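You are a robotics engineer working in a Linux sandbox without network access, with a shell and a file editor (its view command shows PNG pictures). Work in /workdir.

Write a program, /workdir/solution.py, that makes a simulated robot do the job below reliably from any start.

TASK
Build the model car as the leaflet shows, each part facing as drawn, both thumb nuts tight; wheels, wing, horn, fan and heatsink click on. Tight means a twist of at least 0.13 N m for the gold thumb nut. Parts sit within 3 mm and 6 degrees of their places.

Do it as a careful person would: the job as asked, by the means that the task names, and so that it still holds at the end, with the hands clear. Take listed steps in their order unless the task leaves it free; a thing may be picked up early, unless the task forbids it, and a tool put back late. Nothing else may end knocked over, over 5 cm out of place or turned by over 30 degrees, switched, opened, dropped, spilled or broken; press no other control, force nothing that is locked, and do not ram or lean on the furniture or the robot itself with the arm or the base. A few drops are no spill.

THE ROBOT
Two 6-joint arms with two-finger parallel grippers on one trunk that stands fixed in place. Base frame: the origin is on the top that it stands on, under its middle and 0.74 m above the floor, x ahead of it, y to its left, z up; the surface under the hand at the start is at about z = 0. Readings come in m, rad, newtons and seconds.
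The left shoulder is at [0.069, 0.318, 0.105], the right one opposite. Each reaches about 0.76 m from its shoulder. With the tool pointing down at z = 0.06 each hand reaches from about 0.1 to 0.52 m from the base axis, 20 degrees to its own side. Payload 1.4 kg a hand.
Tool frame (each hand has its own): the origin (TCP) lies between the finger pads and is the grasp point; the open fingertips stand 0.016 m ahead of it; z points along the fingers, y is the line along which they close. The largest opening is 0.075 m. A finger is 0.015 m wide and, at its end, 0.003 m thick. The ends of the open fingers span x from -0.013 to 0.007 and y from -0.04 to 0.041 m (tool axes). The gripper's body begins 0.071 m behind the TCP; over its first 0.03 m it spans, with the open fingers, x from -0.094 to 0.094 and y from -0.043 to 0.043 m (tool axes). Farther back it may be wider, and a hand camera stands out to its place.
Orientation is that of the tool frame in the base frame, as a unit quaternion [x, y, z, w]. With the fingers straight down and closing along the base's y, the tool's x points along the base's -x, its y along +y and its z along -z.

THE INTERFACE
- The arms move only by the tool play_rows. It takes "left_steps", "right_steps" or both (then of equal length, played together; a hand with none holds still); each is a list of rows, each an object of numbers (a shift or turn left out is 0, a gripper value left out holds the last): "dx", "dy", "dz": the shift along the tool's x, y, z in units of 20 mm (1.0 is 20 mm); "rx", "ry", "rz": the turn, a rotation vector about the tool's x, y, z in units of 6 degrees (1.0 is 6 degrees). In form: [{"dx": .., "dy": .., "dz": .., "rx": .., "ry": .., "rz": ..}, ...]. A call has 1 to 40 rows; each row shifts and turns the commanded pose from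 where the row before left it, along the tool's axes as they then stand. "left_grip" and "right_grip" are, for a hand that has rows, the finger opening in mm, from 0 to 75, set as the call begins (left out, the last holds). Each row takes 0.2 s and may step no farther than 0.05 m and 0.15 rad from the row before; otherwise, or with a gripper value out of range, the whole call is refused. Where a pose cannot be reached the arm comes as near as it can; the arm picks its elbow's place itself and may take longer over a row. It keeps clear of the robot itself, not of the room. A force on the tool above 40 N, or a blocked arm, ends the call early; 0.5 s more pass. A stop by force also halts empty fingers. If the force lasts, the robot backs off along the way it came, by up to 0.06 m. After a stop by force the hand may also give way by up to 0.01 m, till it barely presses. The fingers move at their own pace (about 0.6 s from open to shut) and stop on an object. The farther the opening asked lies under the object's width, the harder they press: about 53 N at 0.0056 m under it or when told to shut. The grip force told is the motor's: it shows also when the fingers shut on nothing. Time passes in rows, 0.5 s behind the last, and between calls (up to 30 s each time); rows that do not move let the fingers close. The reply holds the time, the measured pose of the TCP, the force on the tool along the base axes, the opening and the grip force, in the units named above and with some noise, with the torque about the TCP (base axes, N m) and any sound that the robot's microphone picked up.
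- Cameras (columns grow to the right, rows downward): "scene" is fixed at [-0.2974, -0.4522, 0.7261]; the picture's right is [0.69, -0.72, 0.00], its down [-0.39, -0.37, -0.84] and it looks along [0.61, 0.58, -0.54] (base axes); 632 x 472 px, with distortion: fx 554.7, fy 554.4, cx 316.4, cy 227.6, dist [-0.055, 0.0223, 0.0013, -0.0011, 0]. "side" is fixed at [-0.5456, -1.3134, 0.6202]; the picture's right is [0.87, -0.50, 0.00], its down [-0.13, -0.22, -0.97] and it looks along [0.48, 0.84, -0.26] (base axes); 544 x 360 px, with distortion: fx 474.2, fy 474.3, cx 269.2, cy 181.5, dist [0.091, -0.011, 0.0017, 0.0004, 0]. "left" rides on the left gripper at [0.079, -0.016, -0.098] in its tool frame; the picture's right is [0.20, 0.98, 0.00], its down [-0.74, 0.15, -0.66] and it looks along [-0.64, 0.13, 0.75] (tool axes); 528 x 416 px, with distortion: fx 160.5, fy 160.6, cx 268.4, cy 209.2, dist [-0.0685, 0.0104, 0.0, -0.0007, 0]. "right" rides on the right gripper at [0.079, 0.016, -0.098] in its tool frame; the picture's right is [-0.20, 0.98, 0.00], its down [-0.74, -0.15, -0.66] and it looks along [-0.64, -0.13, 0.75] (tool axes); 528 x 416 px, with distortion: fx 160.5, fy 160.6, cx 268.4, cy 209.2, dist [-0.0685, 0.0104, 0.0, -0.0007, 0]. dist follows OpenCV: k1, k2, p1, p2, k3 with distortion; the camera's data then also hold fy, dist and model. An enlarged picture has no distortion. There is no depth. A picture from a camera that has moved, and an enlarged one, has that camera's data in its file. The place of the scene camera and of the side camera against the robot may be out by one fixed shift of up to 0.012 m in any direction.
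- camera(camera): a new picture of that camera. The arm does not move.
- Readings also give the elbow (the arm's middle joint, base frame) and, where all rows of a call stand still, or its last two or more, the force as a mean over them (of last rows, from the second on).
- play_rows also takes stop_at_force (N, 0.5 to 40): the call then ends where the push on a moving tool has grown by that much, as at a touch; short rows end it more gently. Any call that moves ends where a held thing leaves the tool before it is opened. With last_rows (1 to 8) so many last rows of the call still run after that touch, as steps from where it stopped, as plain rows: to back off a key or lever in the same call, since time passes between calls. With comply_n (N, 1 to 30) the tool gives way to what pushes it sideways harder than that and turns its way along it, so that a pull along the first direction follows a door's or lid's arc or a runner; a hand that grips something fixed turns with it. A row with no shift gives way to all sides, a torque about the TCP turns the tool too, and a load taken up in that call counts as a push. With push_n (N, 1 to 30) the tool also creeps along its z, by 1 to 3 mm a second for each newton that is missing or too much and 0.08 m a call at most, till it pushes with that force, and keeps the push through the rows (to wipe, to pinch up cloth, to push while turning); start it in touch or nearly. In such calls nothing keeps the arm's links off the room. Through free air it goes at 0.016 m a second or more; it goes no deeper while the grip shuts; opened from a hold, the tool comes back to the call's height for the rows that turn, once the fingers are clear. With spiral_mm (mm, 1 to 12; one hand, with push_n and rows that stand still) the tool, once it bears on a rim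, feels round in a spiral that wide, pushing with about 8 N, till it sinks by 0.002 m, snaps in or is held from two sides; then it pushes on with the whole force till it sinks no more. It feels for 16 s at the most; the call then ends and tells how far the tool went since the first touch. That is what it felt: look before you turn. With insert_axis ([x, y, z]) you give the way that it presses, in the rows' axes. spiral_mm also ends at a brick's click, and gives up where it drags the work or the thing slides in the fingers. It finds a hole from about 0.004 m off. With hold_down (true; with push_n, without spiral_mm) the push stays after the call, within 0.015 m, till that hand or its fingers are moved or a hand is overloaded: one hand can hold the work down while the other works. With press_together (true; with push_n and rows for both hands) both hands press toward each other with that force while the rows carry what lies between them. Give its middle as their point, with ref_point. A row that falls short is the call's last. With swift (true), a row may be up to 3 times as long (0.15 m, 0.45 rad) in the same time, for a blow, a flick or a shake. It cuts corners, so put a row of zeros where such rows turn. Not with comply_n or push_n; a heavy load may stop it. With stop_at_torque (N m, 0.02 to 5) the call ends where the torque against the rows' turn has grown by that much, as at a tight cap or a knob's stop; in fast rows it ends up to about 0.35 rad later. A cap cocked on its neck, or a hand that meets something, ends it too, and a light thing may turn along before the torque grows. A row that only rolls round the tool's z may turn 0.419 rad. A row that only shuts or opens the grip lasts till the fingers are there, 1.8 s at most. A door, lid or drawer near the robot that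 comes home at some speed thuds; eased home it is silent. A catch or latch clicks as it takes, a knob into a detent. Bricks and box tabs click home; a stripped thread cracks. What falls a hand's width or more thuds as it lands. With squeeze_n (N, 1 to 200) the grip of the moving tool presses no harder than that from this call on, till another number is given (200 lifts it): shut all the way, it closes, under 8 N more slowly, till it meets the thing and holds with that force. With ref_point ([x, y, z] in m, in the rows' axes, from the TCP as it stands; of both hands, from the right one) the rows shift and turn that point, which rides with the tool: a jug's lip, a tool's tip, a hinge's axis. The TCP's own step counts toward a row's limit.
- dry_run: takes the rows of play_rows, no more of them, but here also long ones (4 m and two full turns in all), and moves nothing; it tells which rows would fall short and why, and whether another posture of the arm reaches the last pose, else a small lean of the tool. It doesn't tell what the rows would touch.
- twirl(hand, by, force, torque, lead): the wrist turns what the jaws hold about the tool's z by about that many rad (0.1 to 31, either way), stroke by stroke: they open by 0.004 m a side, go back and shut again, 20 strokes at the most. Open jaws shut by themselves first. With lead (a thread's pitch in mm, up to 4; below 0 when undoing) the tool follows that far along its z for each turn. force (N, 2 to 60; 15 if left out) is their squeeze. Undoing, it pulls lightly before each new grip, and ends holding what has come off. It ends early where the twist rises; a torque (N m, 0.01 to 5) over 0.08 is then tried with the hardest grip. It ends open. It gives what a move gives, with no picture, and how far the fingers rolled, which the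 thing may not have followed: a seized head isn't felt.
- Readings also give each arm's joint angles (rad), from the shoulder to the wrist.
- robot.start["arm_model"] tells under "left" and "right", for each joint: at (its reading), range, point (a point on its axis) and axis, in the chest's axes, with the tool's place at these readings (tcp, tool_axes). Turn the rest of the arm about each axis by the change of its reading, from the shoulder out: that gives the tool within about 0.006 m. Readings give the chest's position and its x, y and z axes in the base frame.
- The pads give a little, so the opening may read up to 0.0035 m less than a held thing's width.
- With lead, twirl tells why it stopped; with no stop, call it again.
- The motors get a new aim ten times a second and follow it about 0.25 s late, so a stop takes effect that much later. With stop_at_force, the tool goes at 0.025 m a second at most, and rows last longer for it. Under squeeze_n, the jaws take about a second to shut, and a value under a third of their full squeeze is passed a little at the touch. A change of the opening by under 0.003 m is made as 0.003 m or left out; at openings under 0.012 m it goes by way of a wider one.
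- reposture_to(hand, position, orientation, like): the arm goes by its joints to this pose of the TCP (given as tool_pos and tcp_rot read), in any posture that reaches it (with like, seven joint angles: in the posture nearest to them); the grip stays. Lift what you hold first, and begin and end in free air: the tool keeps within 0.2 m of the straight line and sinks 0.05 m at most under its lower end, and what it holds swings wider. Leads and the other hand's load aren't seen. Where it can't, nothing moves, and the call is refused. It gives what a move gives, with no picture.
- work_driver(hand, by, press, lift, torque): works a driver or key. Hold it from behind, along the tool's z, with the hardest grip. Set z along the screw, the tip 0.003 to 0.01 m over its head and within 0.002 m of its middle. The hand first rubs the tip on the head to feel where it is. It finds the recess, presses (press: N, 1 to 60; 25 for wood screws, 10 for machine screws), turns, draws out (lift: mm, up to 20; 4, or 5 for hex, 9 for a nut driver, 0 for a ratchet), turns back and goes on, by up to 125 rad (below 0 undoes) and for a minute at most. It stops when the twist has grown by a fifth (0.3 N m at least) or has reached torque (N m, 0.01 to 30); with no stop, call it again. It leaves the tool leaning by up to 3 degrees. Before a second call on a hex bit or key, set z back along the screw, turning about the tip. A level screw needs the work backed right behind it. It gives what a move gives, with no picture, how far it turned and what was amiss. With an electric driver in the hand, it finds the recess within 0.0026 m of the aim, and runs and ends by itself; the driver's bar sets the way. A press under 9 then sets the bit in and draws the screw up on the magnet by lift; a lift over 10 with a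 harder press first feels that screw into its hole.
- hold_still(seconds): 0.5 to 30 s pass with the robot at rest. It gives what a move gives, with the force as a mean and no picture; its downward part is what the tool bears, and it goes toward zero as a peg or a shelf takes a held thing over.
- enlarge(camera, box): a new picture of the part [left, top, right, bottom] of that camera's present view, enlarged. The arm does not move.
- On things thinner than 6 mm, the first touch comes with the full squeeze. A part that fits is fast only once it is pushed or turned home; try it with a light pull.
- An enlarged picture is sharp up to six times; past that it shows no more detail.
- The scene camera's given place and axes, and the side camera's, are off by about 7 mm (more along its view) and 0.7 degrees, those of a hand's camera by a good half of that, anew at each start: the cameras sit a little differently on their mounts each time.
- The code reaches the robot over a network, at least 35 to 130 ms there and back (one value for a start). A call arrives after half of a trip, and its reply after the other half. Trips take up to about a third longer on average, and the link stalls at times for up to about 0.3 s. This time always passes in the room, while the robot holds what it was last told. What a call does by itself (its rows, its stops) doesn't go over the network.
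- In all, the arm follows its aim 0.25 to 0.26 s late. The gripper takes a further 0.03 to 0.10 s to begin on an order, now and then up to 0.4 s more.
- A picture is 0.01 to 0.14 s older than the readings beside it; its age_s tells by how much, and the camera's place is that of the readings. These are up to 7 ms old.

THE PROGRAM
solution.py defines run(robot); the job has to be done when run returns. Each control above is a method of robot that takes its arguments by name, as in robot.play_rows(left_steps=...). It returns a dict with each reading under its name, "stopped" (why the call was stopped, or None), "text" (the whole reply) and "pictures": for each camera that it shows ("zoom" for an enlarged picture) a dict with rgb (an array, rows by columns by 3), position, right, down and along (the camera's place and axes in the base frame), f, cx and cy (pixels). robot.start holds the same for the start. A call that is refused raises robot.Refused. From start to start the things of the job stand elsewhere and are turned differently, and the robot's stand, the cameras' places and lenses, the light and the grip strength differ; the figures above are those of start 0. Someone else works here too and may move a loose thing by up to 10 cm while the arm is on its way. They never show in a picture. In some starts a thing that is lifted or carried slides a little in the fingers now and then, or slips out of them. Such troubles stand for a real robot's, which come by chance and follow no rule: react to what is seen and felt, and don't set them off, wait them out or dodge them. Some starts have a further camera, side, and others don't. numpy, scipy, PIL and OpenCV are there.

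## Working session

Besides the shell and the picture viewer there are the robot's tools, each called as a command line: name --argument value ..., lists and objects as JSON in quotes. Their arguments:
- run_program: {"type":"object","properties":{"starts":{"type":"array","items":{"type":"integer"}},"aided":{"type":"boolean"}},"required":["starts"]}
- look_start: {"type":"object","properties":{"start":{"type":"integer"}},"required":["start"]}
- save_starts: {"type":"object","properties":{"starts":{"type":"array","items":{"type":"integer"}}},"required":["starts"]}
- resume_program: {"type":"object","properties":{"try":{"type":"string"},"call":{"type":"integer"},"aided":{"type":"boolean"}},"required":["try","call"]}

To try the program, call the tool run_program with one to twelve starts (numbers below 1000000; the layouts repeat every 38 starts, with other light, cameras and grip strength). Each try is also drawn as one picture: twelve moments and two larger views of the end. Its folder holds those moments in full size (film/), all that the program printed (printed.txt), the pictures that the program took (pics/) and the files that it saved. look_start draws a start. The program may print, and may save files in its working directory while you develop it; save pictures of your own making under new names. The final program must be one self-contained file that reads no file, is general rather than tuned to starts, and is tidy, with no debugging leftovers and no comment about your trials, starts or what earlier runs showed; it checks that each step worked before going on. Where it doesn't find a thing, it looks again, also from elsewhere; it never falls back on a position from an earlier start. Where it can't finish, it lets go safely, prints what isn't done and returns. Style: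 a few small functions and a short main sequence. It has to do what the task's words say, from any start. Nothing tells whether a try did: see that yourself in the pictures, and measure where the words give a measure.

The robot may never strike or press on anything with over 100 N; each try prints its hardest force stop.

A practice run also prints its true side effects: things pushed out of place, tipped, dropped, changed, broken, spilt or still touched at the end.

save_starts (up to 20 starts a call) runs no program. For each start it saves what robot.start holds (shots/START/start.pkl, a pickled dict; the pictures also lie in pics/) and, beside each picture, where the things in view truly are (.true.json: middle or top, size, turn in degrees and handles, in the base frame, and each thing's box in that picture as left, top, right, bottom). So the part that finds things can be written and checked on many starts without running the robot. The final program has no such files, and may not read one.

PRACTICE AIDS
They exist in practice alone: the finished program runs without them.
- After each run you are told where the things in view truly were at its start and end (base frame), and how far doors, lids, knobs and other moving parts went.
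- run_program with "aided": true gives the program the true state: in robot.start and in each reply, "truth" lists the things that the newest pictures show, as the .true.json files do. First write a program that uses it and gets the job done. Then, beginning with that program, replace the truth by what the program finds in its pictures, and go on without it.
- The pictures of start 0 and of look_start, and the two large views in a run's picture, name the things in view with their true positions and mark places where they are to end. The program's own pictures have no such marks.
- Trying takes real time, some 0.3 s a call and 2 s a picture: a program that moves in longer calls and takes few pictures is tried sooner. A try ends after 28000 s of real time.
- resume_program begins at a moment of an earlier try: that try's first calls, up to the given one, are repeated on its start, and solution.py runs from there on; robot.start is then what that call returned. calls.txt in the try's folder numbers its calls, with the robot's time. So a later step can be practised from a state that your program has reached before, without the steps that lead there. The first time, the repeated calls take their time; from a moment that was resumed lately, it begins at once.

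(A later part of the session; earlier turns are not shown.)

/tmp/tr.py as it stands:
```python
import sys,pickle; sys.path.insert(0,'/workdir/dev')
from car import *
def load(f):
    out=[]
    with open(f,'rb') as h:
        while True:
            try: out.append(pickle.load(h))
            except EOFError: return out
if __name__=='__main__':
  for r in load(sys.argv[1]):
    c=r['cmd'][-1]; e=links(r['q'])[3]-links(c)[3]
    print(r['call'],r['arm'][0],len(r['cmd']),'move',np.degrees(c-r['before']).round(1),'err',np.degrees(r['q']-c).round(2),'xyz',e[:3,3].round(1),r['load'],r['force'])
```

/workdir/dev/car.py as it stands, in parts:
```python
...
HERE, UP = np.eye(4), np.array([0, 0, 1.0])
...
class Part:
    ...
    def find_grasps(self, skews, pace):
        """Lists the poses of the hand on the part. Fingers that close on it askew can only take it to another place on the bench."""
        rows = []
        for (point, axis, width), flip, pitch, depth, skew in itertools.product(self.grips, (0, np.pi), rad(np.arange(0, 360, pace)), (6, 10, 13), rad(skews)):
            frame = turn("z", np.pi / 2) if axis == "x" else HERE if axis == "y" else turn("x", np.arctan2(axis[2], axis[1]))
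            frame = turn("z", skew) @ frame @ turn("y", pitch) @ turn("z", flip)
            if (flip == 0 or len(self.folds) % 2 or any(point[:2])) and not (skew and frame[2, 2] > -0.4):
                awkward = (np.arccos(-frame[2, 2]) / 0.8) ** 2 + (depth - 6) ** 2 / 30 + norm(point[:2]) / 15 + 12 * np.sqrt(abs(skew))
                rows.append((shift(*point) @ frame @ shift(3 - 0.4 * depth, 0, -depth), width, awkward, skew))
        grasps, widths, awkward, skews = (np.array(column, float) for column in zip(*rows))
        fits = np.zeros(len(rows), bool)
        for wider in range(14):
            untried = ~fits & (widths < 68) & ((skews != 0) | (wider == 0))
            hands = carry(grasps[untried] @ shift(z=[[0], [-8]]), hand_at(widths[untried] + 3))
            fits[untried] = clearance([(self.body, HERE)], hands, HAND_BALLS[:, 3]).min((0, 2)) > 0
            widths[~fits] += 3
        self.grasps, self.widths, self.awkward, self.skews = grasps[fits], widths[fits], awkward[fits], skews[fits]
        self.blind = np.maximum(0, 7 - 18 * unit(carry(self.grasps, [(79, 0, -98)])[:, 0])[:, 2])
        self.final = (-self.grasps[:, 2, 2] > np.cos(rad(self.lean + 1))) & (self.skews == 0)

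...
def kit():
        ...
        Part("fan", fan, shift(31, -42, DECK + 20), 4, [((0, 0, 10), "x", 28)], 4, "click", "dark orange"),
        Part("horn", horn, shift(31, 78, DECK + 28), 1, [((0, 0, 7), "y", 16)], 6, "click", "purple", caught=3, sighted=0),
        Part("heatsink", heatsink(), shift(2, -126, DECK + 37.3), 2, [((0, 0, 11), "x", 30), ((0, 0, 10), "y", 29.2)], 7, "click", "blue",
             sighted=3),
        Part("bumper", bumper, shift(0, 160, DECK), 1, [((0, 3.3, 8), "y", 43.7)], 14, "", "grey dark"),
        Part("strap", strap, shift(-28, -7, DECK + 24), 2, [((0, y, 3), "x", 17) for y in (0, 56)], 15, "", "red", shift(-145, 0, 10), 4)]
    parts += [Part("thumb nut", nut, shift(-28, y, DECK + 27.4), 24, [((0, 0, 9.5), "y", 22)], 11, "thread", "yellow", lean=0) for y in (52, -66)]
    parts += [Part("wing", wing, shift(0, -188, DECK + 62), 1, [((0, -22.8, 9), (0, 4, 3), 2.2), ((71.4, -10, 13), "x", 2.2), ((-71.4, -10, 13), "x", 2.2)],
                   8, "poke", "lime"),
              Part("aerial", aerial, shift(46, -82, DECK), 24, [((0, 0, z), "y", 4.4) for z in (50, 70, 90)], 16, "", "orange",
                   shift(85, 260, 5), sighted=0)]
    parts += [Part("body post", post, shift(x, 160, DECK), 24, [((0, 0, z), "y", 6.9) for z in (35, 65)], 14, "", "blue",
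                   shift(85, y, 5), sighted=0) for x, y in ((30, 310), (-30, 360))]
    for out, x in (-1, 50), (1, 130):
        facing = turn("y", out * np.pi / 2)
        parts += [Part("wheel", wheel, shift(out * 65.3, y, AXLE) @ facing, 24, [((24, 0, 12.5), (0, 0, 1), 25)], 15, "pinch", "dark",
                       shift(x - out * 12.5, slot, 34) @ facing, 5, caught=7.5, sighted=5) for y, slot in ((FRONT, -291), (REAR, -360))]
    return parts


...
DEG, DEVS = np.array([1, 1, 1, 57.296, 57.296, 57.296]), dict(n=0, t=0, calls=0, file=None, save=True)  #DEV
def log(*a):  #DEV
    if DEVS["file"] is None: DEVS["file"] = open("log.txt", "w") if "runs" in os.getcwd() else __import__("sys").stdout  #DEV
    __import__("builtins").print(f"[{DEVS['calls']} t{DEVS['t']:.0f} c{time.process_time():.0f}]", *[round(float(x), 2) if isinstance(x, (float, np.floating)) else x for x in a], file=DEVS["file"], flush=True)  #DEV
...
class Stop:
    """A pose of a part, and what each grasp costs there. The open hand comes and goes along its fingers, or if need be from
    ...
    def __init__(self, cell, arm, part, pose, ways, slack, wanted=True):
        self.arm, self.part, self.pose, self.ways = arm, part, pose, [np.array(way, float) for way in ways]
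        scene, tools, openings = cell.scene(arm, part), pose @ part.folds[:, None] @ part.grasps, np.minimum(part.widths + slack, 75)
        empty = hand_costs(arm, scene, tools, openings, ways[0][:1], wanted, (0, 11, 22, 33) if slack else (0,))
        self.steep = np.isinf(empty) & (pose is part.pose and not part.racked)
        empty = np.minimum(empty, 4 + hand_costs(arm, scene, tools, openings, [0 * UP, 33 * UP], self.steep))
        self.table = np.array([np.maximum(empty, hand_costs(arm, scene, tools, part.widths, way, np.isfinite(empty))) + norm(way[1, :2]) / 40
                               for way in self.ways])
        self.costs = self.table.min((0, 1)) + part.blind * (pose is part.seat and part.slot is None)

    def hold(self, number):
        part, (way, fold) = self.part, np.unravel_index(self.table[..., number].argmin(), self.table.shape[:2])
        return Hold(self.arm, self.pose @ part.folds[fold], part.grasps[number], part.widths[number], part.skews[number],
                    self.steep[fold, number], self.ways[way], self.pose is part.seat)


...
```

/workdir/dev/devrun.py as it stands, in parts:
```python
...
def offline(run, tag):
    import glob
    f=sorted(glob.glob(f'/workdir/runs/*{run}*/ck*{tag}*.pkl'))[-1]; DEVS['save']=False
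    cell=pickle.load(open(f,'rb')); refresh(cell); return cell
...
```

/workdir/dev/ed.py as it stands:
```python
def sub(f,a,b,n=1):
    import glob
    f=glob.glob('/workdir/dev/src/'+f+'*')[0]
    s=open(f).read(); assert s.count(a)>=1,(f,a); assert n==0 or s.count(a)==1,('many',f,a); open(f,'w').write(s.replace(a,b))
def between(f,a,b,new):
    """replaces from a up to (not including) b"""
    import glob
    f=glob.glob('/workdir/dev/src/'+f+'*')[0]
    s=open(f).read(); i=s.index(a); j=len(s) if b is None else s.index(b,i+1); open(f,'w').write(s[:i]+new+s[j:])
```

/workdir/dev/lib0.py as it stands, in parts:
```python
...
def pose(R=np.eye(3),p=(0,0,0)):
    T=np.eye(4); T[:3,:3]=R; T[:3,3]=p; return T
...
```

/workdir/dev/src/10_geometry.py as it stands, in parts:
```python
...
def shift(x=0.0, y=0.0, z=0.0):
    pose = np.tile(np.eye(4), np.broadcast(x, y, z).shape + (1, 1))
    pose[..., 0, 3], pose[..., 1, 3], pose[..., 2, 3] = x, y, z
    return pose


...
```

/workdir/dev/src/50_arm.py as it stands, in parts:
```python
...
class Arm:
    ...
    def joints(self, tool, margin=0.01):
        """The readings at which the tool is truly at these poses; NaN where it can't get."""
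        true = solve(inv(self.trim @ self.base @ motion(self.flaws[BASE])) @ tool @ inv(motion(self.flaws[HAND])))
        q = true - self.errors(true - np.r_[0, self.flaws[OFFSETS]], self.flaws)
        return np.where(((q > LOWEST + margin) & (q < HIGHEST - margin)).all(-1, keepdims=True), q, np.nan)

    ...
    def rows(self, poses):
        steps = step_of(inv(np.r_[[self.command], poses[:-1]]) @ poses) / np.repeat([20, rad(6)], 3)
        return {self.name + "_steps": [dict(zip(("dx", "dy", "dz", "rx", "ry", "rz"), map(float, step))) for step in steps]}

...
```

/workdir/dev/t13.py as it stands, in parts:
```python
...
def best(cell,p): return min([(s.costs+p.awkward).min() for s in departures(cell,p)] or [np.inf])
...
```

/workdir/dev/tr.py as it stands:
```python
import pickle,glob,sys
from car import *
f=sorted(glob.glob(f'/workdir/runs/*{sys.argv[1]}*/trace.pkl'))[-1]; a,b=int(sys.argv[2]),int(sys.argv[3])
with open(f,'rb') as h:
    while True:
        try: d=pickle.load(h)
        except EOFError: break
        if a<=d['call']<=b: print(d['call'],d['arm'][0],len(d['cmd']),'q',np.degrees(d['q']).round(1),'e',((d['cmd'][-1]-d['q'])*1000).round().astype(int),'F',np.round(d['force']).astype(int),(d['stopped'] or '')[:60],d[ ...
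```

```bash
cd /workdir/dev; python3 - <<'E'
from ed import *
sub('30','''8, "poke", "lime"),''','''8, "poke", "lime", lean=35.5),''')
E
cd ..;  X="suspect\|\] view \|CMP\|rack\|sight\|in hand\|slid\|look " N=300 dev/at 049_start229 1370 1760 | head -75; echo;  X="suspect\|\] view \|CMP\|rack\|sight\|in hand\|slid\|look " dev/at 049_start235 1750 1762
```

```text
[1376] gripped 24.3 of 25.0 opening 49.0 [-0.36 -0.95 -1.93]
[1382] PUSHED? 0.27 [3.3 -1.75 2.34 0.27 -0.01 -1.33]
[1393] aligned [0.37 0.15 17.06 -0.25 0.23 -0.02]
[1397] entering [1.68 0.99 13.43 0.05 0.04 -0.06]
[1399] bore 5 moved [-2.86 1.95 -0.21] 0.57 F [8.8, 3.3, 1.1]
[1401] pushed [-8.05 2.01 13.99 -1.22 -0.05 0.05]
[1405] TROUBLE the right arm can't reach that far
[1406] TROUBLE the right arm can't reach that far
[1410] crept 3 {} moved [-0.18 -0.02 -2.25] F [4.2, 0.0, 2.3]
[1413] direct wheel 32.66 ideal 6.8 [inf 6.03]
[1413] plan wheel right total 32.66 seat way [0. 0. 38.] width 25.0 tilt 90.0 skew 0.0 cost 32.66
[1428] ease [-0.13 -1.63 -3.73]
[1437] gripped 24.3 of 25.0 opening 49.0 [-0.35 0.83 -0.49]
[1459] aligned [0.4 0.19 17.11 0.23 0.14 0.09]
[1463] entering [1.04 -0.56 14.9 -0.06 0.27 0.12]
[1465] bore 5 moved [-2.06 1.66 -1.07] 0.45 F [4.6, 0.3, -0.6]
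[1467] pushed [-4.34 1.79 15.09 -0.71 0.55 0.16]
[1484] aligned [-0.27 0.29 16.96 0.11 0.15 0.01]
[1488] entering [1. 1.12 14.3 -0.12 0.3 -0.17]
[1490] bore 5 moved [-1.49 1.17 -0.7 ] 0.49 F [1.9, -1.1, -1.3]
[1492] pushed [-4.39 2.43 17.69 0.1 1.21 0.11]
[1496] TROUBLE the right arm can't reach that far
[1497] TROUBLE the right arm can't reach that far
[1501] crept 3 {} moved [0.7 0.42 -5.1 ] F [4.7, -0.3, 2.4]
[1505] direct wheel 44.28 ideal 6.8 [inf 6.]
[1505] plan wheel right total 44.28 seat way [0. 0. 38.] width 25.0 tilt 90.0 skew 0.0 cost 44.28
[1525] gripped 24.3 of 25.0 opening 49.0 [-0.07 -0.4 -0.14]
[1531] PUSHED? 0.33 [2.36 0.23 1.36 0.2 0.07 -0.76]
[1551] aligned [-2.36 -1.9 16.47 0.25 -0.11 -0.13]
[1555] entering [-2.29 -1.04 13.47 -0.17 -0.29 -0.36]
[1557] bore 5 moved [-2.51 2.01 0.23] 0.46 F [0.5, -1.9, 0.2]
[1559] pushed [-3.29 -5.32 13.32 -0.49 -0.31 0.55]
[1572] aligned [-0.08 0.18 17.39 0.02 0.13 0.07]
[1576] entering [-1.55 -1.77 12.57 0.26 -0.04 -0.04]
[1578] bore 5 moved [-1.93 1.8 -0.4 ] 0.45 F [4.6, 1.0, -0.4]
[1580] pushed [-4.86 -6.09 12.98 0.14 -0.15 -0.27]
[1604] aligned [-1.51 -1.03 16.61 0.13 -0.18 -0.13]
[1608] entering [0.14 0.8 13.88 -0.12 -0.03 0. ]
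[1610] bore 5 moved [-2.28 1.8 -0.15] 0.4 F [2.4, -1.5, -1.6]
[1612] pushed [-5.42 -7.7 13.21 -0.36 -0.05 -0.15]
[1628] aligned [-3.62 -4.15 15.68 0.51 -0.36 -0.44]
[1632] entering [-1.86 -1.85 13.77 0.15 -0.32 -0.21]
[1634] bore 5 moved [-1.91 0.7 -0.8 ] 0.56 F [-5.5, -7.7, -2.6]
[1636] pushed [-2.2 -6.19 14.59 -0.21 -0.34 -0. ]
[1652] aligned [1.92 2.89 17.33 -0.09 0.22 0.26]
[1656] entering [-1.31 -0.42 12.53 0.35 -0.14 -0.21]
[1658] bore 5 moved [-2.44 1.49 -0.73] 0.46 F [1.8, -1.8, -0.1]
[1660] pushed [-4.11 -6.85 13.09 -0.01 -0.19 -0.42]
[1662] TROUBLE the wheel doesn't enter its seat
[1667] PUSHED? 0.41 [2.43 2.57 0.66 0.07 -0. -0.51]
[1680] aligned [-2.62 -2.77 16.4 0.27 -0.18 -0.17]
[1684] entering [-1.95 -1.71 13.52 0.19 -0.21 -0.3 ]
[1686] bore 5 moved [-2.35 1.37 -1.67] 0.39 F [-5.6, -8.2, -3.9]
[1688] pushed [-5.22 -8.28 13.62 -0.71 -0.12 0.63]
[1704] aligned [-0.19 0.34 16.47 0.1 0.19 0.02]
[1708] entering [3.59 3.9 15.02 -0.46 0.22 0.55]
[1710] bore 5 moved [-2.12 2.01 0.66] 0.69 F [-6.7, -7.8, -3.2]
[1712] pushed [-1.47 -2.95 12.6 -0.14 -0.08 -0.04]
[1713] bore 7 moved [-1.93 1.58 1.34] 0.48 F [7.0, 0.3, -1.5]
[1714] bore 10 moved [-3.91 2.36 0.42] 0.94 F [8.8, -0.4, 0.0]
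[1717] pushed [-2.67 -4.86 13.12 0.09 0.05 -0.18]
[1736] aligned [-0.85 0.47 16.08 0.28 -0.11 -0.29]
[1740] entering [2.99 4.55 14.58 -0.43 0.18 0.32]
[1742] bore 5 moved [-13.94 2.17 -2.9 ] 3.13 F [-0.8, -2.5, -2.0]
[1744] pushed [-1.33 -0.73 0.9 2.94 -0.46 -0.67]
[1748] INSPECT wheel [0.78 0.77 0.77 0.75] 0.76 [-0.51 -0.11 0.89 0.15 -0.34 -0.43]
[1749] pinch right 113 1.42 [-0.22 0.82 -0.53] [37.07 60.74 37.42 48.18 -52.19 -47.51]

[1754] at [-0.38 0.34 -0.94]
[1756] NOTE right None ['heard: snap'] F [0.2, -1.0, -0.5]
[1756] pinched 42.1 [3.15 0.94 0.1 ] 50.4
[1760] FITTED wheel
[1760] direct wheel inf ideal 6.8 [inf 6.78]
[1760] TROUBLE no grasp takes the wheel to its seat 
[1760] direct wheel inf ideal 6.8 [inf 6.78]
[1760] TROUBLE no grasp takes the wheel to its seat 
[1760] GIVEUP wheel
[1762] END 18 bad 2 ['wheel']
```

```bash
cd /workdir/dev; cat > t46.py <<'E'
import glob,re,pickle,numpy as np,sys
for d in sorted(glob.glob('/workdir/runs/04[6-9]*')):
    if 'FITTED wheel' not in open(d+'/log.txt').read(): continue
    T={}
    with open(d+'/trace.pkl','rb') as h:
        while True:
            try: x=pickle.load(h)
            except EOFError: break
            T[x['call']]=x
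    cur=False; out=[]; n=0; q=None
    for l in open(d+'/log.txt'):
        if ' plan ' in l: cur='plan wheel' in l
        if not cur: continue
        if ' entering ' in l:
            n+=1; c=int(l[1:].split()[0]); x=T.get(c) or T.get(c-1)
            if q is None: q=x['arm'][0]+str(np.degrees(x['q'][1:]).round().astype(int)).replace(' ',',').replace(',,',',').replace(',,',',').replace('[,','[')
        if 'FITTED' in l or 'GIVEUP' in l: out.append(f'{q}x{n}'+('!' if 'GIVE' in l else '')); n=0; q=None
    print(d[-3:],int(d.split('start')[1])%38,*out)
E
python3 t46.py; python3 tr.py 049_start229 1383 1404 | cut -c1-110
```

```text
134 20 l[-5,123,64,-13,96]x1 r[43,56,61,-15,-32]x1 l[36,74,71,-13,90]x1 l[38,64,71,19,72]x1
136 22 l[-4,127,54,-28,98]x1 l[-6,128,54,54,88]x1 l[36,72,72,-2,102]x1 l[36,77,67,47,92]x1
137 23 r[29,88,22,-25,-25]x1 r[14,102,62,-5,-49]x1 r[52,50,37,-42,-40]x2 r[41,63,68,-29,-70]x1
138 24 r[34,74,48,-14,-25]x1 r[15,102,62,-1,-43]x1 Nonex0!
139 25 r[63,37,18,-21,-10]x1 r[39,63,62,-8,-29]x1 l[40,71,74,-15,84]x1 l[41,60,69,29,69]x2
140 26 l[-26,148,56,-37,95]x1 l[-29,138,60,26,62]x1 l[16,112,52,-39,91]x1 l[11,101,60,23,72]x1
141 27 l[-19,146,48,-39,97]x7 l[-23,134,53,26,68]x1
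142 28 r[59,48,11,-23,-14]x4 r[38,65,64,-12,-34]x1 l[34,77,68,-10,82]x1 l[41,59,69,22,62]x3
143 29 r[60,45,12,-25,-10]x4 r[41,61,66,-10,-32]x1 l[40,71,74,-16,82]x1 l[41,59,69,30,67]x1
144 30 r[12,104,36,-25,-38]x1 r[6,110,70,7,-59]x1 Nonex0!
228 0 r[64,38,20,-23,-10]x2
229 1 r[28,89,20,-22,-25]x1 r[3,141,31,-45,90]x1 r[59,33,47,-36,-41]x11 r[31,80,52,-43,-73]x2
231 3 r[20,94,48,-15,-34]x1 r[0,118,59,-3,-58]x1 r[45,60,45,-36,-46]x3 r[36,71,69,-10,-74]x1
232 4 r[61,43,12,-21,-12]x1 r[17,103,19,-26,-29]x1 l[42,69,76,-14,84]x1 r[53,45,50,-36,-47]x3
233 5 l[-3,127,54,-26,98]x1 l[-4,126,56,55,87]x1 l[37,80,63,-37,91]x1 Nonex0!
234 6 r[48,56,29,-20,-19]x1 r[19,95,50,-12,-37]x1 l[34,69,74,22,78]x1 r[46,53,62,-25,-56]x1
235 7 r[29,87,24,-25,-24]x1 r[14,102,63,-5,-48]x1 Nonex0!
239 11 r[60,45,12,-21,-13]x2 r[42,60,65,-6,-31]x1 Nonex0! l[35,68,62,31,67]x1
1383 r 3 q [ 39.5  62.5  29.6  48.9 -36.2 -41.7] e [  8 -10 -12   4 -11   4] F [6 4 1]  
1384 r 1 q [ 40.   61.8  29.1  49.1 -36.5 -41.4] e [  4   1 -16   8 -10   2] F [5 4 1]  
1385 r 1 q [ 39.9  62.1  28.4  50.  -36.7 -41.4] e [ 2  3 -7 -4 -6  2] F [-8 -6 -3]  
1386 r 1 q [ 39.8  63.1  27.7  50.1 -36.7 -41.4] e [  2 -12  13 -14  -3   1] F [ 7  6 -1]  
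1387 r 1 q [ 39.8  62.4  28.9  49.6 -36.6 -41.5] e [  0 -11   6 -14  -3   2] F [7 5 1]  
1388 r 1 q [ 39.8  61.8  30.5  48.3 -36.6 -41.1] e [  0   0 -28   9  -4  -4] F [10  9  1]  
1389 r 1 q [ 39.7  61.8  29.2  49.4 -36.8 -41.6] e [  0   7 -21   6  -1   0] F [-7 -5 -4]  
1392 r 1 q [ 39.7  61.9  29.2  49.6 -36.8 -41.6] e [  1 -21  28 -21   3   4] F [-1 -1  0]  
1393 r 1 q [ 39.7  60.3  31.9  47.8 -36.3 -41.3] e [ 0 -2 -6  1 -3  1] F [8 6 2]  
1394 r 2 q [ 40.   58.9  35.2  46.4 -36.3 -41.1] e [  2  -2 -13   2  -5   0] F [8 5 1]  
1395 r 1 q [ 40.   59.1  33.1  47.2 -36.5 -41.2] e [ 3 -1  9 -5 -4  0] F [-4 -3 -2]  
1396 r 1 q [ 40.1  59.2  35.6  46.2 -36.4 -41.1] e [  2   0 -19   6  -4  -1] F [-10 -10  -4]  
1397 r 1 q [ 39.9  59.3  33.4  47.5 -36.5 -41.3] e [ 5 -3  4 -8 -2  2] F [-8 -6 -2]  
1398 r 3 q [ 40.1  56.9  39.3  43.8 -36.  -40.9] e [ 7 -8 -5  5 -1  5] F [6 4 0]  
1399 r 3 q [ 40.3  56.7  39.9  43.4 -36.5 -40.9] e [ 24   6  -1  89 -64  28] F [9 3 1]  
1403 r 1 q [ 39.7  60.2  33.7  46.4 -36.4 -41.6] e [ -4  10 -16  10  -4  -4] F [-9 -7 -3]  
```

```bash
cd /workdir/dev; export OMP_NUM_THREADS=1; cat real.py; cat t39.py; cat > t47.py <<'E'
from real import *
from devrun import *
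DEVS['save']=False
car.log=lambda *a:None
for run,tag in ('049_start229','done_body'),('049_start235','done_body'),('049_start231','done_body'),('049_start234','done_body'),('049_start228','done_body'),('046_start141','done_body'):
  cell=offline(run,tag)
  for p in cell.parts[:16]: p.pose=p.seat
  for k in 16,17,18,19:
    p=cell.parts[k]; p.pose=p.slot; res=[]
    for grips in ([((24,0,12.5),(0,0,1),25)],[((0,0,12.5),'y',58)]):
        p.grips=grips; p.find_grasps([0],12); best=(np.inf,)
        for arm in cell.arms:
            s=Stop(cell,arm,p,p.pose,[[0*UP,38*UP]],8); e=Stop(cell,arm,p,p.seat,[np.outer([5,29],p.seat[:3,2])],5,p.final)
            c=s.costs+e.costs; i=c.argmin()
            if c[i]<best[0]:
                h=e.hold(i); T=h.pose@h.grasp; best=(c[i],f"{arm.name[0]} {s.costs[i]:.1f}+{e.costs[i]:.1f} n{np.isfinite(c).sum()} z{T[:3,2].round(1)} q{np.degrees(arm.joints(T)[1:]).round().astype(int)}")
        res.append(best[-1])
    print(run[-3:],k,*res,sep=' | '); p.pose=p.seat
E
python3 t47.py | sed 's/  */ /g; s/\[ /[/g'
```

```text
"""Layouts with the truth, filled up with what surveys found."""
from t8 import *
import glob,os
def real(k):
    cell=world(k); f=f'/tmp/lay{k}.pkl'
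    if not os.path.exists(f):
        found=[]
        for g in sorted(glob.glob('/workdir/runs/*/ck*survey.pkl'),reverse=True):
            if int(g.split('_start')[1].split('/')[0].split('_')[0])%38==k:
                try: found+=[(p.name,p.pose) for p in pickle.load(open(g,'rb')).parts if p.pose is not None and p.slot is None]
                except Exception as e: pass
        pickle.dump(found,open(f,'wb'))
    found=pickle.load(open(f,'rb'))
    for p in cell.parts:
        if p.pose is None:
            for n,q in found:
                if n==p.name and all(o.pose is None or o.name!=n or gap(o.pose,q)[0]>25 for o in cell.parts): p.pose=shift(*q[:2,3])@turn('z',np.arctan2(q[1,0],q[0,0])); break
    if k==12: cell.parts[5].pose=shift(31,133)@turn('z',.6)
    cell.busy=cell.arms[0]; return cell
if __name__=='__main__':
  car.log=lambda *a:None
  for k in range(*map(int,sys.argv[1].split(':'))):
    cell=real(k); out=[]
    for p in cell.parts:
        if p.slot is not None: continue
        if p.pose is None: out.append(p.name[:4]+'?'); continue
        if hemmed_in(cell,p):
            c0=grasp_cost(cell,p); p.find_grasps(SKEWS if len(p.folds)<5 else [0],3); c=grasp_cost(cell,p); p.find_grasps([0],12)
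            if c>16: out.append(f'{p.name[:4]}({p.middle[0]:.0f},{p.middle[1]:.0f},{np.degrees(np.arctan2(p.pose[1,0],p.pose[0,0])):.0f}) {c:.0f}')
    print(k,chassis_at(k),*out,flush=True)
from t35 import *
import t35
def fm(cell,p,aside):
    s,e=plan(cell,p,aside); out.append(f'{p.name[:4]}>'+('' if e.seated else 'T')+(f'k{abs(s.skew)*57.3:.0f}' if s.skew else '')+(f'w{norm(s.way[1][:2]):.0f}' if len(s.way)>2 else '')+('^' if s.steep else '')); p.pose=e.pose
    if e.seated:
        p.fitted=p.placed=True; p.pose=p.seat
        if len(s.way)==2 and not s.steep: out.pop()
car.move=fm
for k in (map(int,sys.argv[1:]) if ':' not in sys.argv[1] else range(*map(int,sys.argv[1].split(':')))):
    t=time.time(); t35.out=out=[]; cell=real(k)
    for p in cell.parts:
        if p.pose is None: p.fitted=True; out.append(p.name[:4]+'?')
    for p in cell.parts:
        if not install(cell,p): out.append('FAIL_'+p.name); p.pose=p.seat; p.fitted=p.placed=True
    print(k,round(time.time()-t),*out,flush=True)
229 | 16 | r 0.4+1.2 n61 z[0. 0.7 -0.7] q[31 82 26 -21 -27] | r 1.9+1.4 n12 z[0.1 0.3 -1. ] q[45 55 61 -4 56]
229 | 17 | r 0.4+1.2 n64 z[0. 0.3 -1. ] q[7 107 53 -12 -51] | r 0.5+1.2 n8 z[0.8 0.2 -0.6] q[-27 153 3 31 42]
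229 | 18 | r 1.2+2.2 n12 z[0. 0.8 -0.6] q[51 51 35 -36 -37] | r 1.1+1.4 n5 z[0.3 0.7 -0.7] q[43 74 15 -19 53]
229 | 19 | r 0.8+1.6 n34 z[0. 0.5 -0.9] q[32 75 59 -25 -67] | inf
235 | 16 | r 0.4+1.2 n61 z[0. 0.7 -0.7] q[32 81 30 -25 -26] | r 1.9+1.4 n12 z[0.1 0.3 -1. ] q[46 55 64 -6 56]
235 | 17 | r 0.4+1.2 n63 z[0. 0.3 -1. ] q[9 106 57 -14 -51] | r 0.5+1.2 n8 z[0.8 0.2 -0.6] q[-25 154 2 26 40]
235 | 18 | r 3.2+8.6 n3 z[0. 0.8 -0.6] q[54 49 35 -41 -34] | r 1.1+1.4 n5 z[0.3 0.7 -0.7] q[45 72 18 -22 55]
235 | 19 | r 2.7+2.3 n14 z[0. 0.4 -0.9] q[37 69 66 -24 -66] | inf
231 | 16 | r 0.5+1.2 n61 z[-0. 0.4 -0.9] q[20 91 50 -14 -34] | r 1.9+1.4 n13 z[0.1 0.3 -1. ] q[25 88 50 -6 52]
231 | 17 | r 0.4+1.2 n77 z[0. 0.3 -1. ] q[-3 118 58 -14 -65] | r 0.3+1.4 n9 z[0.7 -0.6 -0.4] q[15 126 55 67 43]
231 | 18 | r 1.1+1.2 n53 z[0. 0.7 -0.7] q[43 61 46 -34 -44] | r 1.1+1.1 n8 z[0.3 0.2 -0.9] q[45 57 53 -1 43]
231 | 19 | r 0.4+1.9 n36 z[-0. 0.7 -0.7] q[42 84 66 -43 73] | inf
234 | 16 | r 0.3+1.2 n61 z[-0. 0.8 -0.6] q[34 85 7 -26 -19] | r 2.3+1.3 n9 z[0.3 0.5 -0.8] q[45 61 35 2 68]
234 | 17 | r 0.3+1.2 n41 z[0. 0.3 -1. ] q[21 90 53 -12 -37] | r 0.5+1.1 n6 z[0.8 0.3 -0.5] q[-11 148 -13 32 59]
234 | 18 | l 1.1+2.3 n15 z[0. -0.4 -0.9] q[31 74 73 24 77] | r 2.4+2.1 n2 z[0.5 0.6 -0.6] q[53 59 11 -2 64]
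234 | 19 | r 0.6+1.6 n23 z[0. 0.5 -0.9] q[42 59 59 -25 -53] | inf
228 | 16 | r 0.3+1.2 n49 z[-0. 0.9 -0.5] q[54 55 11 -25 -10] | l 2.3+1.6 n3 z[0.5 -0.6 -0.6] q[2 128 50 51 33]
228 | 17 | r 0.3+1.2 n30 z[0. 0.3 -1. ] q[40 59 66 -11 -30] | r 0.5+1.1 n6 z[0.8 0.3 -0.5] q[10 127 -6 37 66]
228 | 18 | l 0.6+1.2 n56 z[0. 0.2 -1. ] q[29 84 65 -12 81] | l 1.4+1.1 n4 z[0.3 0. -1. ] q[19 94 44 2 7]
228 | 19 | l 0.6+1.8 n16 z[0. -0.4 -0.9] q[33 69 62 22 63] | inf
141 | 16 | l 0.3+1.2 n46 z[-0. 0.5 -0.9] q[-18 137 54 -29 94] | l 1.9+1.4 n13 z[0.1 0.3 -1. ] q[-11 128 46 -13 29]
141 | 17 | l 0.3+1.2 n46 z[-0. -0.7 -0.7] q[-20 134 57 47 87] | l 0.5+1.1 n8 z[0.8 0.3 -0.5] q[-10 138 48 -60 -56]
141 | 18 | l 0.3+1.2 n117 z[0. 0.5 -0.9] q[16 104 54 -29 93] | l 1.1+1.1 n7 z[0.3 0. -1. ] q[15 100 44 5 24]
141 | 19 | l 0.4+1.6 n29 z[0. -0.5 -0.8] q[14 97 57 31 80] | l 1.3+5.2 n1 z[0.1 -0.5 -0.9] q[20 99 46 28 -8]
```

```bash
cd /workdir/dev; python3 - <<'E'
from ed import *
sub('30','''[((24, 0, 12.5), (0, 0, 1), 25)], 15, "pinch", "dark",
                       shift(''','''[((24, 0, 12.5), (0, 0, 1), 25), ((0, 0, 12.5), "y", 58)],
                       15, "pinch", "dark", shift(''')
sub('30','''+ 12 * np.sqrt(abs(skew))
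                rows.append((shift(*point) @ frame @ shift(3 - 0.4 * depth, 0, -depth), width, awkward, skew))''','''+ 12 * np.sqrt(abs(skew))
                rows.append((shift(*point) @ frame @ shift(3 - 0.4 * depth, 0, -depth), width, awkward + max(0, width - 53) / 2.5, skew))''')
sub('80','''        self.costs = self.table.min((0, 1)) + part.blind * (pose is part.seat and part.slot is None)
''','''        if pose is part.seat:
            elbows = np.nan_to_num(arm.joints(shift(*self.ways[0][-1]) @ tools)[..., 2])
            self.table += 4 * np.exp((0.55 - elbows) / 0.2) + part.blind * (part.slot is None)  # a stretched arm places things poorly
        self.costs = self.table.min((0, 1))
''')
E
python3 build.py; cat src/70_survey.py; cd ../runs/049_start228; ls v*.jpg | tail -130 | grep -v "wide\|peek" | tr '\n' ' '; X="\] view \|CMP" ../../dev/at 049_start228 1246 1390 | grep -v "peek\|sight" | cut -c1-150 | head -20
```

```text
# ---------------------------------------------------------------- finding the parts

HUES = dict(green=(-175, -116), lime=(-116, -85), yellow=(-88, -56), orange=(-54, -10), red=(-14, 22), purple=(30, 90), blue=(100, 165))
SHADES = dict(dark=(0, 0.46), grey=(0.17, 0.62), metal=(0.36, 0.9))
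TINTS = dict(black="dark", foam="grey", steel="metal", gold="yellow", rotor="orange", **{name: name for name in HUES})
NEAR, FAR = np.array([-385, -520, -50]), np.array([345, 510, 200])  # corners of the stretch of bench to be searched
SIGHT = 330


def tints(rgb):
    """Which of these colours, given as shares of the bench's own, have each tint."""
    tones, value = np.log(rgb + 0.06), rgb.max(-1)
    colour = tones[..., 0] - tones[..., 1] + 1j * (tones[..., 2] - tones[..., 1])
    hue, strength = np.angle(colour, deg=True), np.abs(colour)
    masks = {name: (strength > 0.33) & (hue > low) & (hue < high) for name, (low, high) in HUES.items()}
    masks.update({name: (strength < 0.28) & (value > low) & (value < high) for name, (low, high) in SHADES.items()})
    masks["metal"] |= (strength < 0.28) & (value > 1.15)
    return masks


def bare_bench(picture, scene):
    """Where a picture should show nothing but the bench. Notes the colour that the bench has there."""
    grid = np.mgrid[1:picture.size[1]:4, 1:picture.size[0]:4][::-1].transpose(1, 2, 0)
    bare = (cast(scene, picture.pose[:3, 3], picture.rays(grid))[1] == "table").reshape(grid.shape[:2])
    bare = cv2.erode(cv2.resize(bare.astype(np.uint8), tuple(picture.size), interpolation=cv2.INTER_NEAREST), np.ones((5, 5))) > 0
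    colours = picture.rgb[bare] if bare.sum() > 500 else picture.rgb.reshape(-1, 3)
    picture.white = np.median(colours[colours.sum(1) >= np.median(colours.sum(1))], 0)
    return bare


def suspects(picture, scene):
    """Sharp blots of colour on the bench that nothing known accounts for: their tint and their place in the picture."""
    bare, found = bare_bench(picture, scene), []
    steep = cv2.morphologyEx(logarithm(picture.tones()), cv2.MORPH_GRADIENT, np.ones((3, 3))).max(2) > 0.2
    masks = tints(picture.rgb / picture.white)
    for tint in *HUES, "dark", "grey":
        mask = cv2.morphologyEx((masks[tint] & bare & (steep | (tint != "grey"))).astype(np.uint8), cv2.MORPH_CLOSE, np.ones((5, 5) if tint == "grey" else (3, 3)))
        _, _, stats, middles = cv2.connectedComponentsWithStats(mask)
        for area, pixel in zip(stats[1:, cv2.CC_STAT_AREA], middles[1:]):
            point = picture.on_level(pixel, 8)
            far = norm(point - picture.pose[:3, 3])
            size = area * (far / picture.focal[0]) ** 2
            if far < SIGHT and picture.inside(pixel, 10) and not outside(point, NEAR, FAR)[0] and area > 5 and size > (20 if tint in HUES else 120):
                found.append((tint, pixel))
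    return found


def showing(picture, part, pose, others):
    """Points of a picture at which a part should show, its paint at each, and what share of the part they are."""
    corners = picture.pixels(carry(pose, part.body.corners))
    grid = np.stack(np.meshgrid(*np.linspace(corners.min(0), corners.max(0), 36).T), -1).reshape(-1, 2)
    eye, rays = picture.pose[:3, 3], picture.rays(grid)
    reach, paints, _ = cast([(part.body, pose)], eye, rays)
    shown = picture.inside(grid) & (reach < cast(others, eye, rays)[0])
    return grid[shown], paints[shown], shown.sum() / max(1, np.isfinite(reach).sum())


def likeness(picture, part, pose, others):
    """How well a picture has a part's colours where they should be; less if little of the part is in view."""
    pixels, paints, share = showing(picture, part, pose, others)
    if len(pixels) < 20:
        return 0.0
    masks = tints(sample(picture.rgb, pixels[None])[0] / picture.white)
    proper = {paint: masks[TINTS[paint]][paints == paint] for paint in TINTS if (paints == paint).sum() > 8}
    least = min((hits.mean() / 0.38 for hits in proper.values() if len(hits) > 0.015 * len(paints)), default=1)
    if "rotor" in proper and pose[2, 3] < 10 and clearance([(UNDER_DECK, HERE)], pose[None, :3, 3], 0)[0] < 0:
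        least = 0.42  # in the deck's shade the rotor doesn't show, and everything looks black
    plain = np.concatenate([hits for paint, hits in proper.items() if paint != "rotor"] + [[0.5]])
    return plain.mean() ** 2 * min(1, least) * min(1, 0.4 + share)


def merit(picture, part, pose, share, others):
    """How well a part matches a picture by the share of its edges and, less so for the sake of glare, by its colours."""
    return share * (0.35 + 0.65 * likeness(picture, part, pose, others))


def recognise(picture, part, points, radius, others, level=1.2):
    """The likeliest pose of a part that lies near one of these points and about level with the bench; and how well it matches."""
    yaws = np.arange(0, 359 / len(part.folds), 360 / (24 if part.body.radius < 45 else 48))
    turns = turn("z", rad(yaws)) @ shift(*-part.body.middle[:2])
    guesses = [guess for point in points for guess in search(picture, part.body, shift(*point[:2]) @ turns, radius, others)]
    best = 0.0, None
    for _, guess in sorted(guesses, key=lambda entry: -entry[0])[:3 + len(points)]:
        pose, _, share = fit(picture, part.body, guess, spread(4, 4, level, 0.3, 0.3, 8), others, (3, 2, 1), 6)
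        if (clearance(others[1:], carry(pose, part.skin) + (0, 0, 1 - pose[2, 3]), 0) < 0).mean() < 0.2:
            best = max(best, (share * likeness(picture, part, pose, others), pose), key=lambda entry: entry[0])
    return best


def examine(cell, arm, least_shown):
    """Looks closely at whatever the hand's camera shows that could be a missing part. Gives the picture, and the places
    that are worth another look."""
    wide, leads = arm.picture(), []
    show("wide", wide)  #DEV
    for tint, pixel in suspects(wide, cell.view(arm)):
        parts = {part.name: part for part in cell.parts if part.pose is None and tint in part.tints}.values()
        others, point = cell.view(arm), wide.on_level(pixel, 8)[0]
        if not parts or cast(others, wide.pose[:3, 3], wide.rays(pixel))[1][0] != "table":
            continue
        picture = arm.picture(point, 20 + 1.2 * max(part.body.radius for part in parts))
        bare_bench(picture, others)
        results = [(*recognise(picture, part, wide.on_level(pixel, part.body.middle[2]), 14 + 0.4 * part.body.radius, others), part)
                   for part in parts]
        match, pose, part = max(results, key=lambda result: result[0])
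        log("  suspect", tint, point, [(r[2].name, round(float(r[0]), 2)) for r in results], step_of(pose) * DEG if match else ""); show(f"{tint}_{part.name}_{match:.2f}", picture, part.body if match else None, pose, others)  #DEV
        if match > 0.28 and showing(picture, part, pose, others)[2] > least_shown:
            part.pose = pose
        elif match > 0.13 or tint in HUES:
            leads.append(point)
    return wide, leads


def peek(cell, end):
    """Looks under one end of the deck from low down. The shade there hides colours, so every place is tried."""
    places = np.array([(x, end * y, 12.0) for x in (-45, -15, 15, 45) for y in range(102, 200, 28)])
    missing = [part for part in cell.parts if part.pose is None]
    floor = max((part.body.high[2] for part in missing), default=0) - 10
    views = [(arm, *view) for arm in cell.arms if missing for view in cell.viewpoints(arm, places, (130, 300), floor, 20, floor + 70)]
    if not views:
        return
    arm, q, _ = max(views, key=lambda view: view[2].sum())
    cell.travel(arm, q, 75, [layer(floor)])
    picture = arm.picture(places.mean(0), 85)
    cell.sight(arm, picture)
    bare_bench(picture, cell.view(arm))
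    show("peek", picture, CHASSIS, HERE, [entry for entry in cell.view(arm) if entry[0] is not CHASSIS])  #DEV
    while missing:
        others = cell.view(arm)
        match, pose, part = max(((*recognise(picture, part, places, 18, others, 0.3), part) for part in missing), key=lambda result: result[0])
        log("  peek", end, arm.name, picture.pose[:3, 3], part.name, match, step_of(pose) * DEG if match else ""); show(f"peek_{part.name}_{match:.2f}", picture, part.body if match else None, pose, others)  #DEV
        if match < 0.23 or showing(picture, part, pose, others)[2] < 0.5:
            break
        part.pose = pose
        missing.remove(part)


def survey(cell, wanted, near=None):
    """Looks over the bench, first near a point if one is given, till the wanted parts are found."""
    points = np.array([(x, y, 8.0) for x in range(NEAR[0], FAR[0], 20) for y in range(NEAR[1], FAR[1], 20)])
    points = points[clearance([(CHASSIS, HERE), (RACKS, HERE), (ROD_RACK, HERE), (ROOM, HERE), *cell.robot_body()], points, 0) > 2]
    worth, chances = np.where(outside(points, CHASSIS.low, CHASSIS.high) < 30, 3.0, 1.0), np.full(len(points), 3.0)
    if near is not None:
        worth *= 1 + 30 * np.exp(-norm(points - near, axis=1) / 80)
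    for count in range(45):
        for end in (1, -1) if count % 8 == 2 and (count > 2 or near is not None and outside(near[None], CHASSIS.low, CHASSIS.high)[0] < 40) else ():
            with suppress(Trouble):
                peek(cell, end if near is None else end * np.sign(near[1]))
        if all(part.pose is not None for part in wanted):
            return
        targets = cell.random.choice(len(points), 400, p=worth / worth.sum())
        views = [(arm, q, seen) for arm in cell.arms for q, seen in cell.viewpoints(arm, points[targets], (120, SIGHT / 1.3), 42, 20)]
        if not views:
            continue
        arm, q, _ = max(views, key=lambda view: view[2].sum() * (1 if view[0] is cell.busy else 0.7))
        worth[targets[~np.any([seen for _, _, seen in views], 0)]] *= 0.7
        try:
            cell.travel(arm, q, 75, [layer(42)])
        except Trouble:
            continue
        wide, leads = examine(cell, arm, 0.55 - count / 70)
        seen = visible(wide, points, cell.view(arm), SIGHT - 10)
        log("view", arm.name, seen.sum(), worth[seen].sum() / worth.sum(), (worth > 0.9).sum(), [part.name for part in wanted if part.pose is None])  #DEV
        worth[seen] *= 0.03
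        close = (norm(points[:, None] - np.reshape(leads, (-1, 3)), axis=2) < 25).any(1)
        worth[close] = np.maximum(worth[close], 1.5 * chances[close])
        chances[close] -= 1
    if any(part.pose is None for part in wanted[:1]):
        raise Impasse(f"the {wanted[0].name} is nowhere to be seen")


v303_dark_wheel_0.00.jpg v305_dark_wheel_0.00.jpg v306_dark_wheel_0.00.jpg v308_dark_wheel_0.30.jpg v310_dark_wheel_0.14.jpg v312_dark_wheel_0.00.jpg v319_dark_wheel_0.04.jpg v320_dark_wheel_0.02.jpg v322_dark_wheel_0.00.jpg v324_dark_wheel_0.00.jpg v325_dark_wheel_0.00.jpg v326_dark_wheel_0.00.jpg v329_dark_wheel_0.00.jpg v330_dark_wheel_0.00.jpg v331_dark_wheel_0.00.jpg v334_dark_wheel_0.00.jpg v335_dark_wheel_0.00.jpg v336_dark_wheel_0.19.jpg v344_dark_wheel_0.00.jpg v346_dark_wheel_0.02.jpg v347_dark_wheel_0.00.jpg v349_dark_wheel_0.00.jpg v350_dark_wheel_0.14.jpg v352_dark_wheel_0.00.jpg v354_dark_wheel_0.00.jpg v355_dark_wheel_0.12.jpg v356_dark_wheel_0.00.jpg v358_dark_wheel_0.00.jpg v359_dark_wheel_0.00.jpg v360_dark_wheel_0.00.jpg v361_dark_wheel_0.09.jpg v367_dark_wheel_0.09.jpg v368_dark_wheel_0.00.jpg v370_dark_wheel_0.00.jpg v372_dark_wheel_0.00.jpg v373_dark_wheel_0.00.jpg v374_dark_wheel_0.07.jpg v378_dark_wheel_0.00.jpg v380_dark_wheel_0.00.jpg v381_dark_wheel_0.00.jpg v388_dark_wheel_0.00.jpg v390_dark_wheel_0.06.jpg v392_dark_wheel_0.14.jpg v394_dark_wheel_0.10.jpg v395_dark_wheel_0.01.jpg v397_dark_wheel_0.00.jpg v398_dark_wheel_0.00.jpg v401_dark_wheel_0.12.jpg v408_dark_wheel_0.00.jpg v409_dark_wheel_0.07.jpg v410_dark_wheel_0.00.jpg v412_dark_wheel_0.05.jpg v413_dark_wheel_0.10.jpg v416_dark_wheel_0.00.jpg v421_dark_wheel_0.15.jpg v422_dark_wheel_0.06.jpg v428_dark_wheel_0.28.jpg v429_look_motor.jpg v430_look_motor.jpg v431_hand_motor.jpg [1249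] suspect dark [-209.41 -186.77 8. ] [('motor', 0.53), ('wheel', 0.05)] [-213.4 -193.62 0.35 0.11 -0.06 -9.35]
[1250] suspect dark [8.42 -175.44 8. ] [('wheel', 0.0)] 
[1257] suspect dark [172.06 -334.39 8. ] [('wheel', 0.0)] 
[1258] suspect dark [36.01 -404.39 8. ] [('wheel', 0.0)] 
[1259] suspect dark [101.24 -414.79 8. ] [('wheel', 0.0)] [128.32 -420.78 -0.47 -0.03 0.01 11.84]
[1263] suspect dark [-199.4 -174.89 8. ] [('wheel', 0.0)] 
[1264] suspect dark [-79.16 -30.86 8. ] [('wheel', 0.0)] 
[1270] suspect dark [-40.51 155.64 8. ] [('wheel', 0.14)] [-28.06 140.74 3.25 -0.11 0.21 -0.43]
[1271] suspect dark [-72.82 486.67 8. ] [('wheel', 0.0)] [-60.98 450.93 1.25 -0.05 0.04 0.22]
[1275] suspect dark [-196.38 -95.43 8. ] [('wheel', 0.0)] [-135.13 -82.3 1.99 -0.02 -0.05 3.36]
[1276] suspect dark [-154.94 -60.71 8. ] [('wheel', 0.0)] [-139.89 -73.89 -0.78 0.07 0.04 -6.34]
[1277] suspect dark [-223.51 -163.16 8. ] [('wheel', 0.0)] 
[1278] suspect dark [-160.61 -100.06 8. ] [('wheel', 0.0)] [-182.43 -95.32 -1.88 0.03 0.04 1.01]
[1279] suspect dark [-28.57 -123.18 8. ] [('wheel', 0.21)] [-21.45 -120.77 3.07 -0.26 0.26 0.76]
[1283] suspect dark [-15.87 180.65 8. ] [('wheel', 0.15)] [4.7 130.63 0.44 0.07 -0.06 -5.21]
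[1287] suspect dark [-44.49 169.76 8. ] [('wheel', 0.08)] [-16.94 151.46 0.13 -0.03 0.03 6.21]
[1288] suspect dark [-178.42 327.32 8. ] [('wheel', 0.0)] 
[1292] suspect dark [44.76 -212.68 8. ] [('wheel', 0.02)] [43.81 -164.4 0.12 -0.11 0.14 0.91]
[1293] suspect dark [74.92 24.49 8. ] [('wheel', 0.0)] 
[1297] suspect dark [-302.61 -464.93 8. ] [('wheel', 0.0)] 
```

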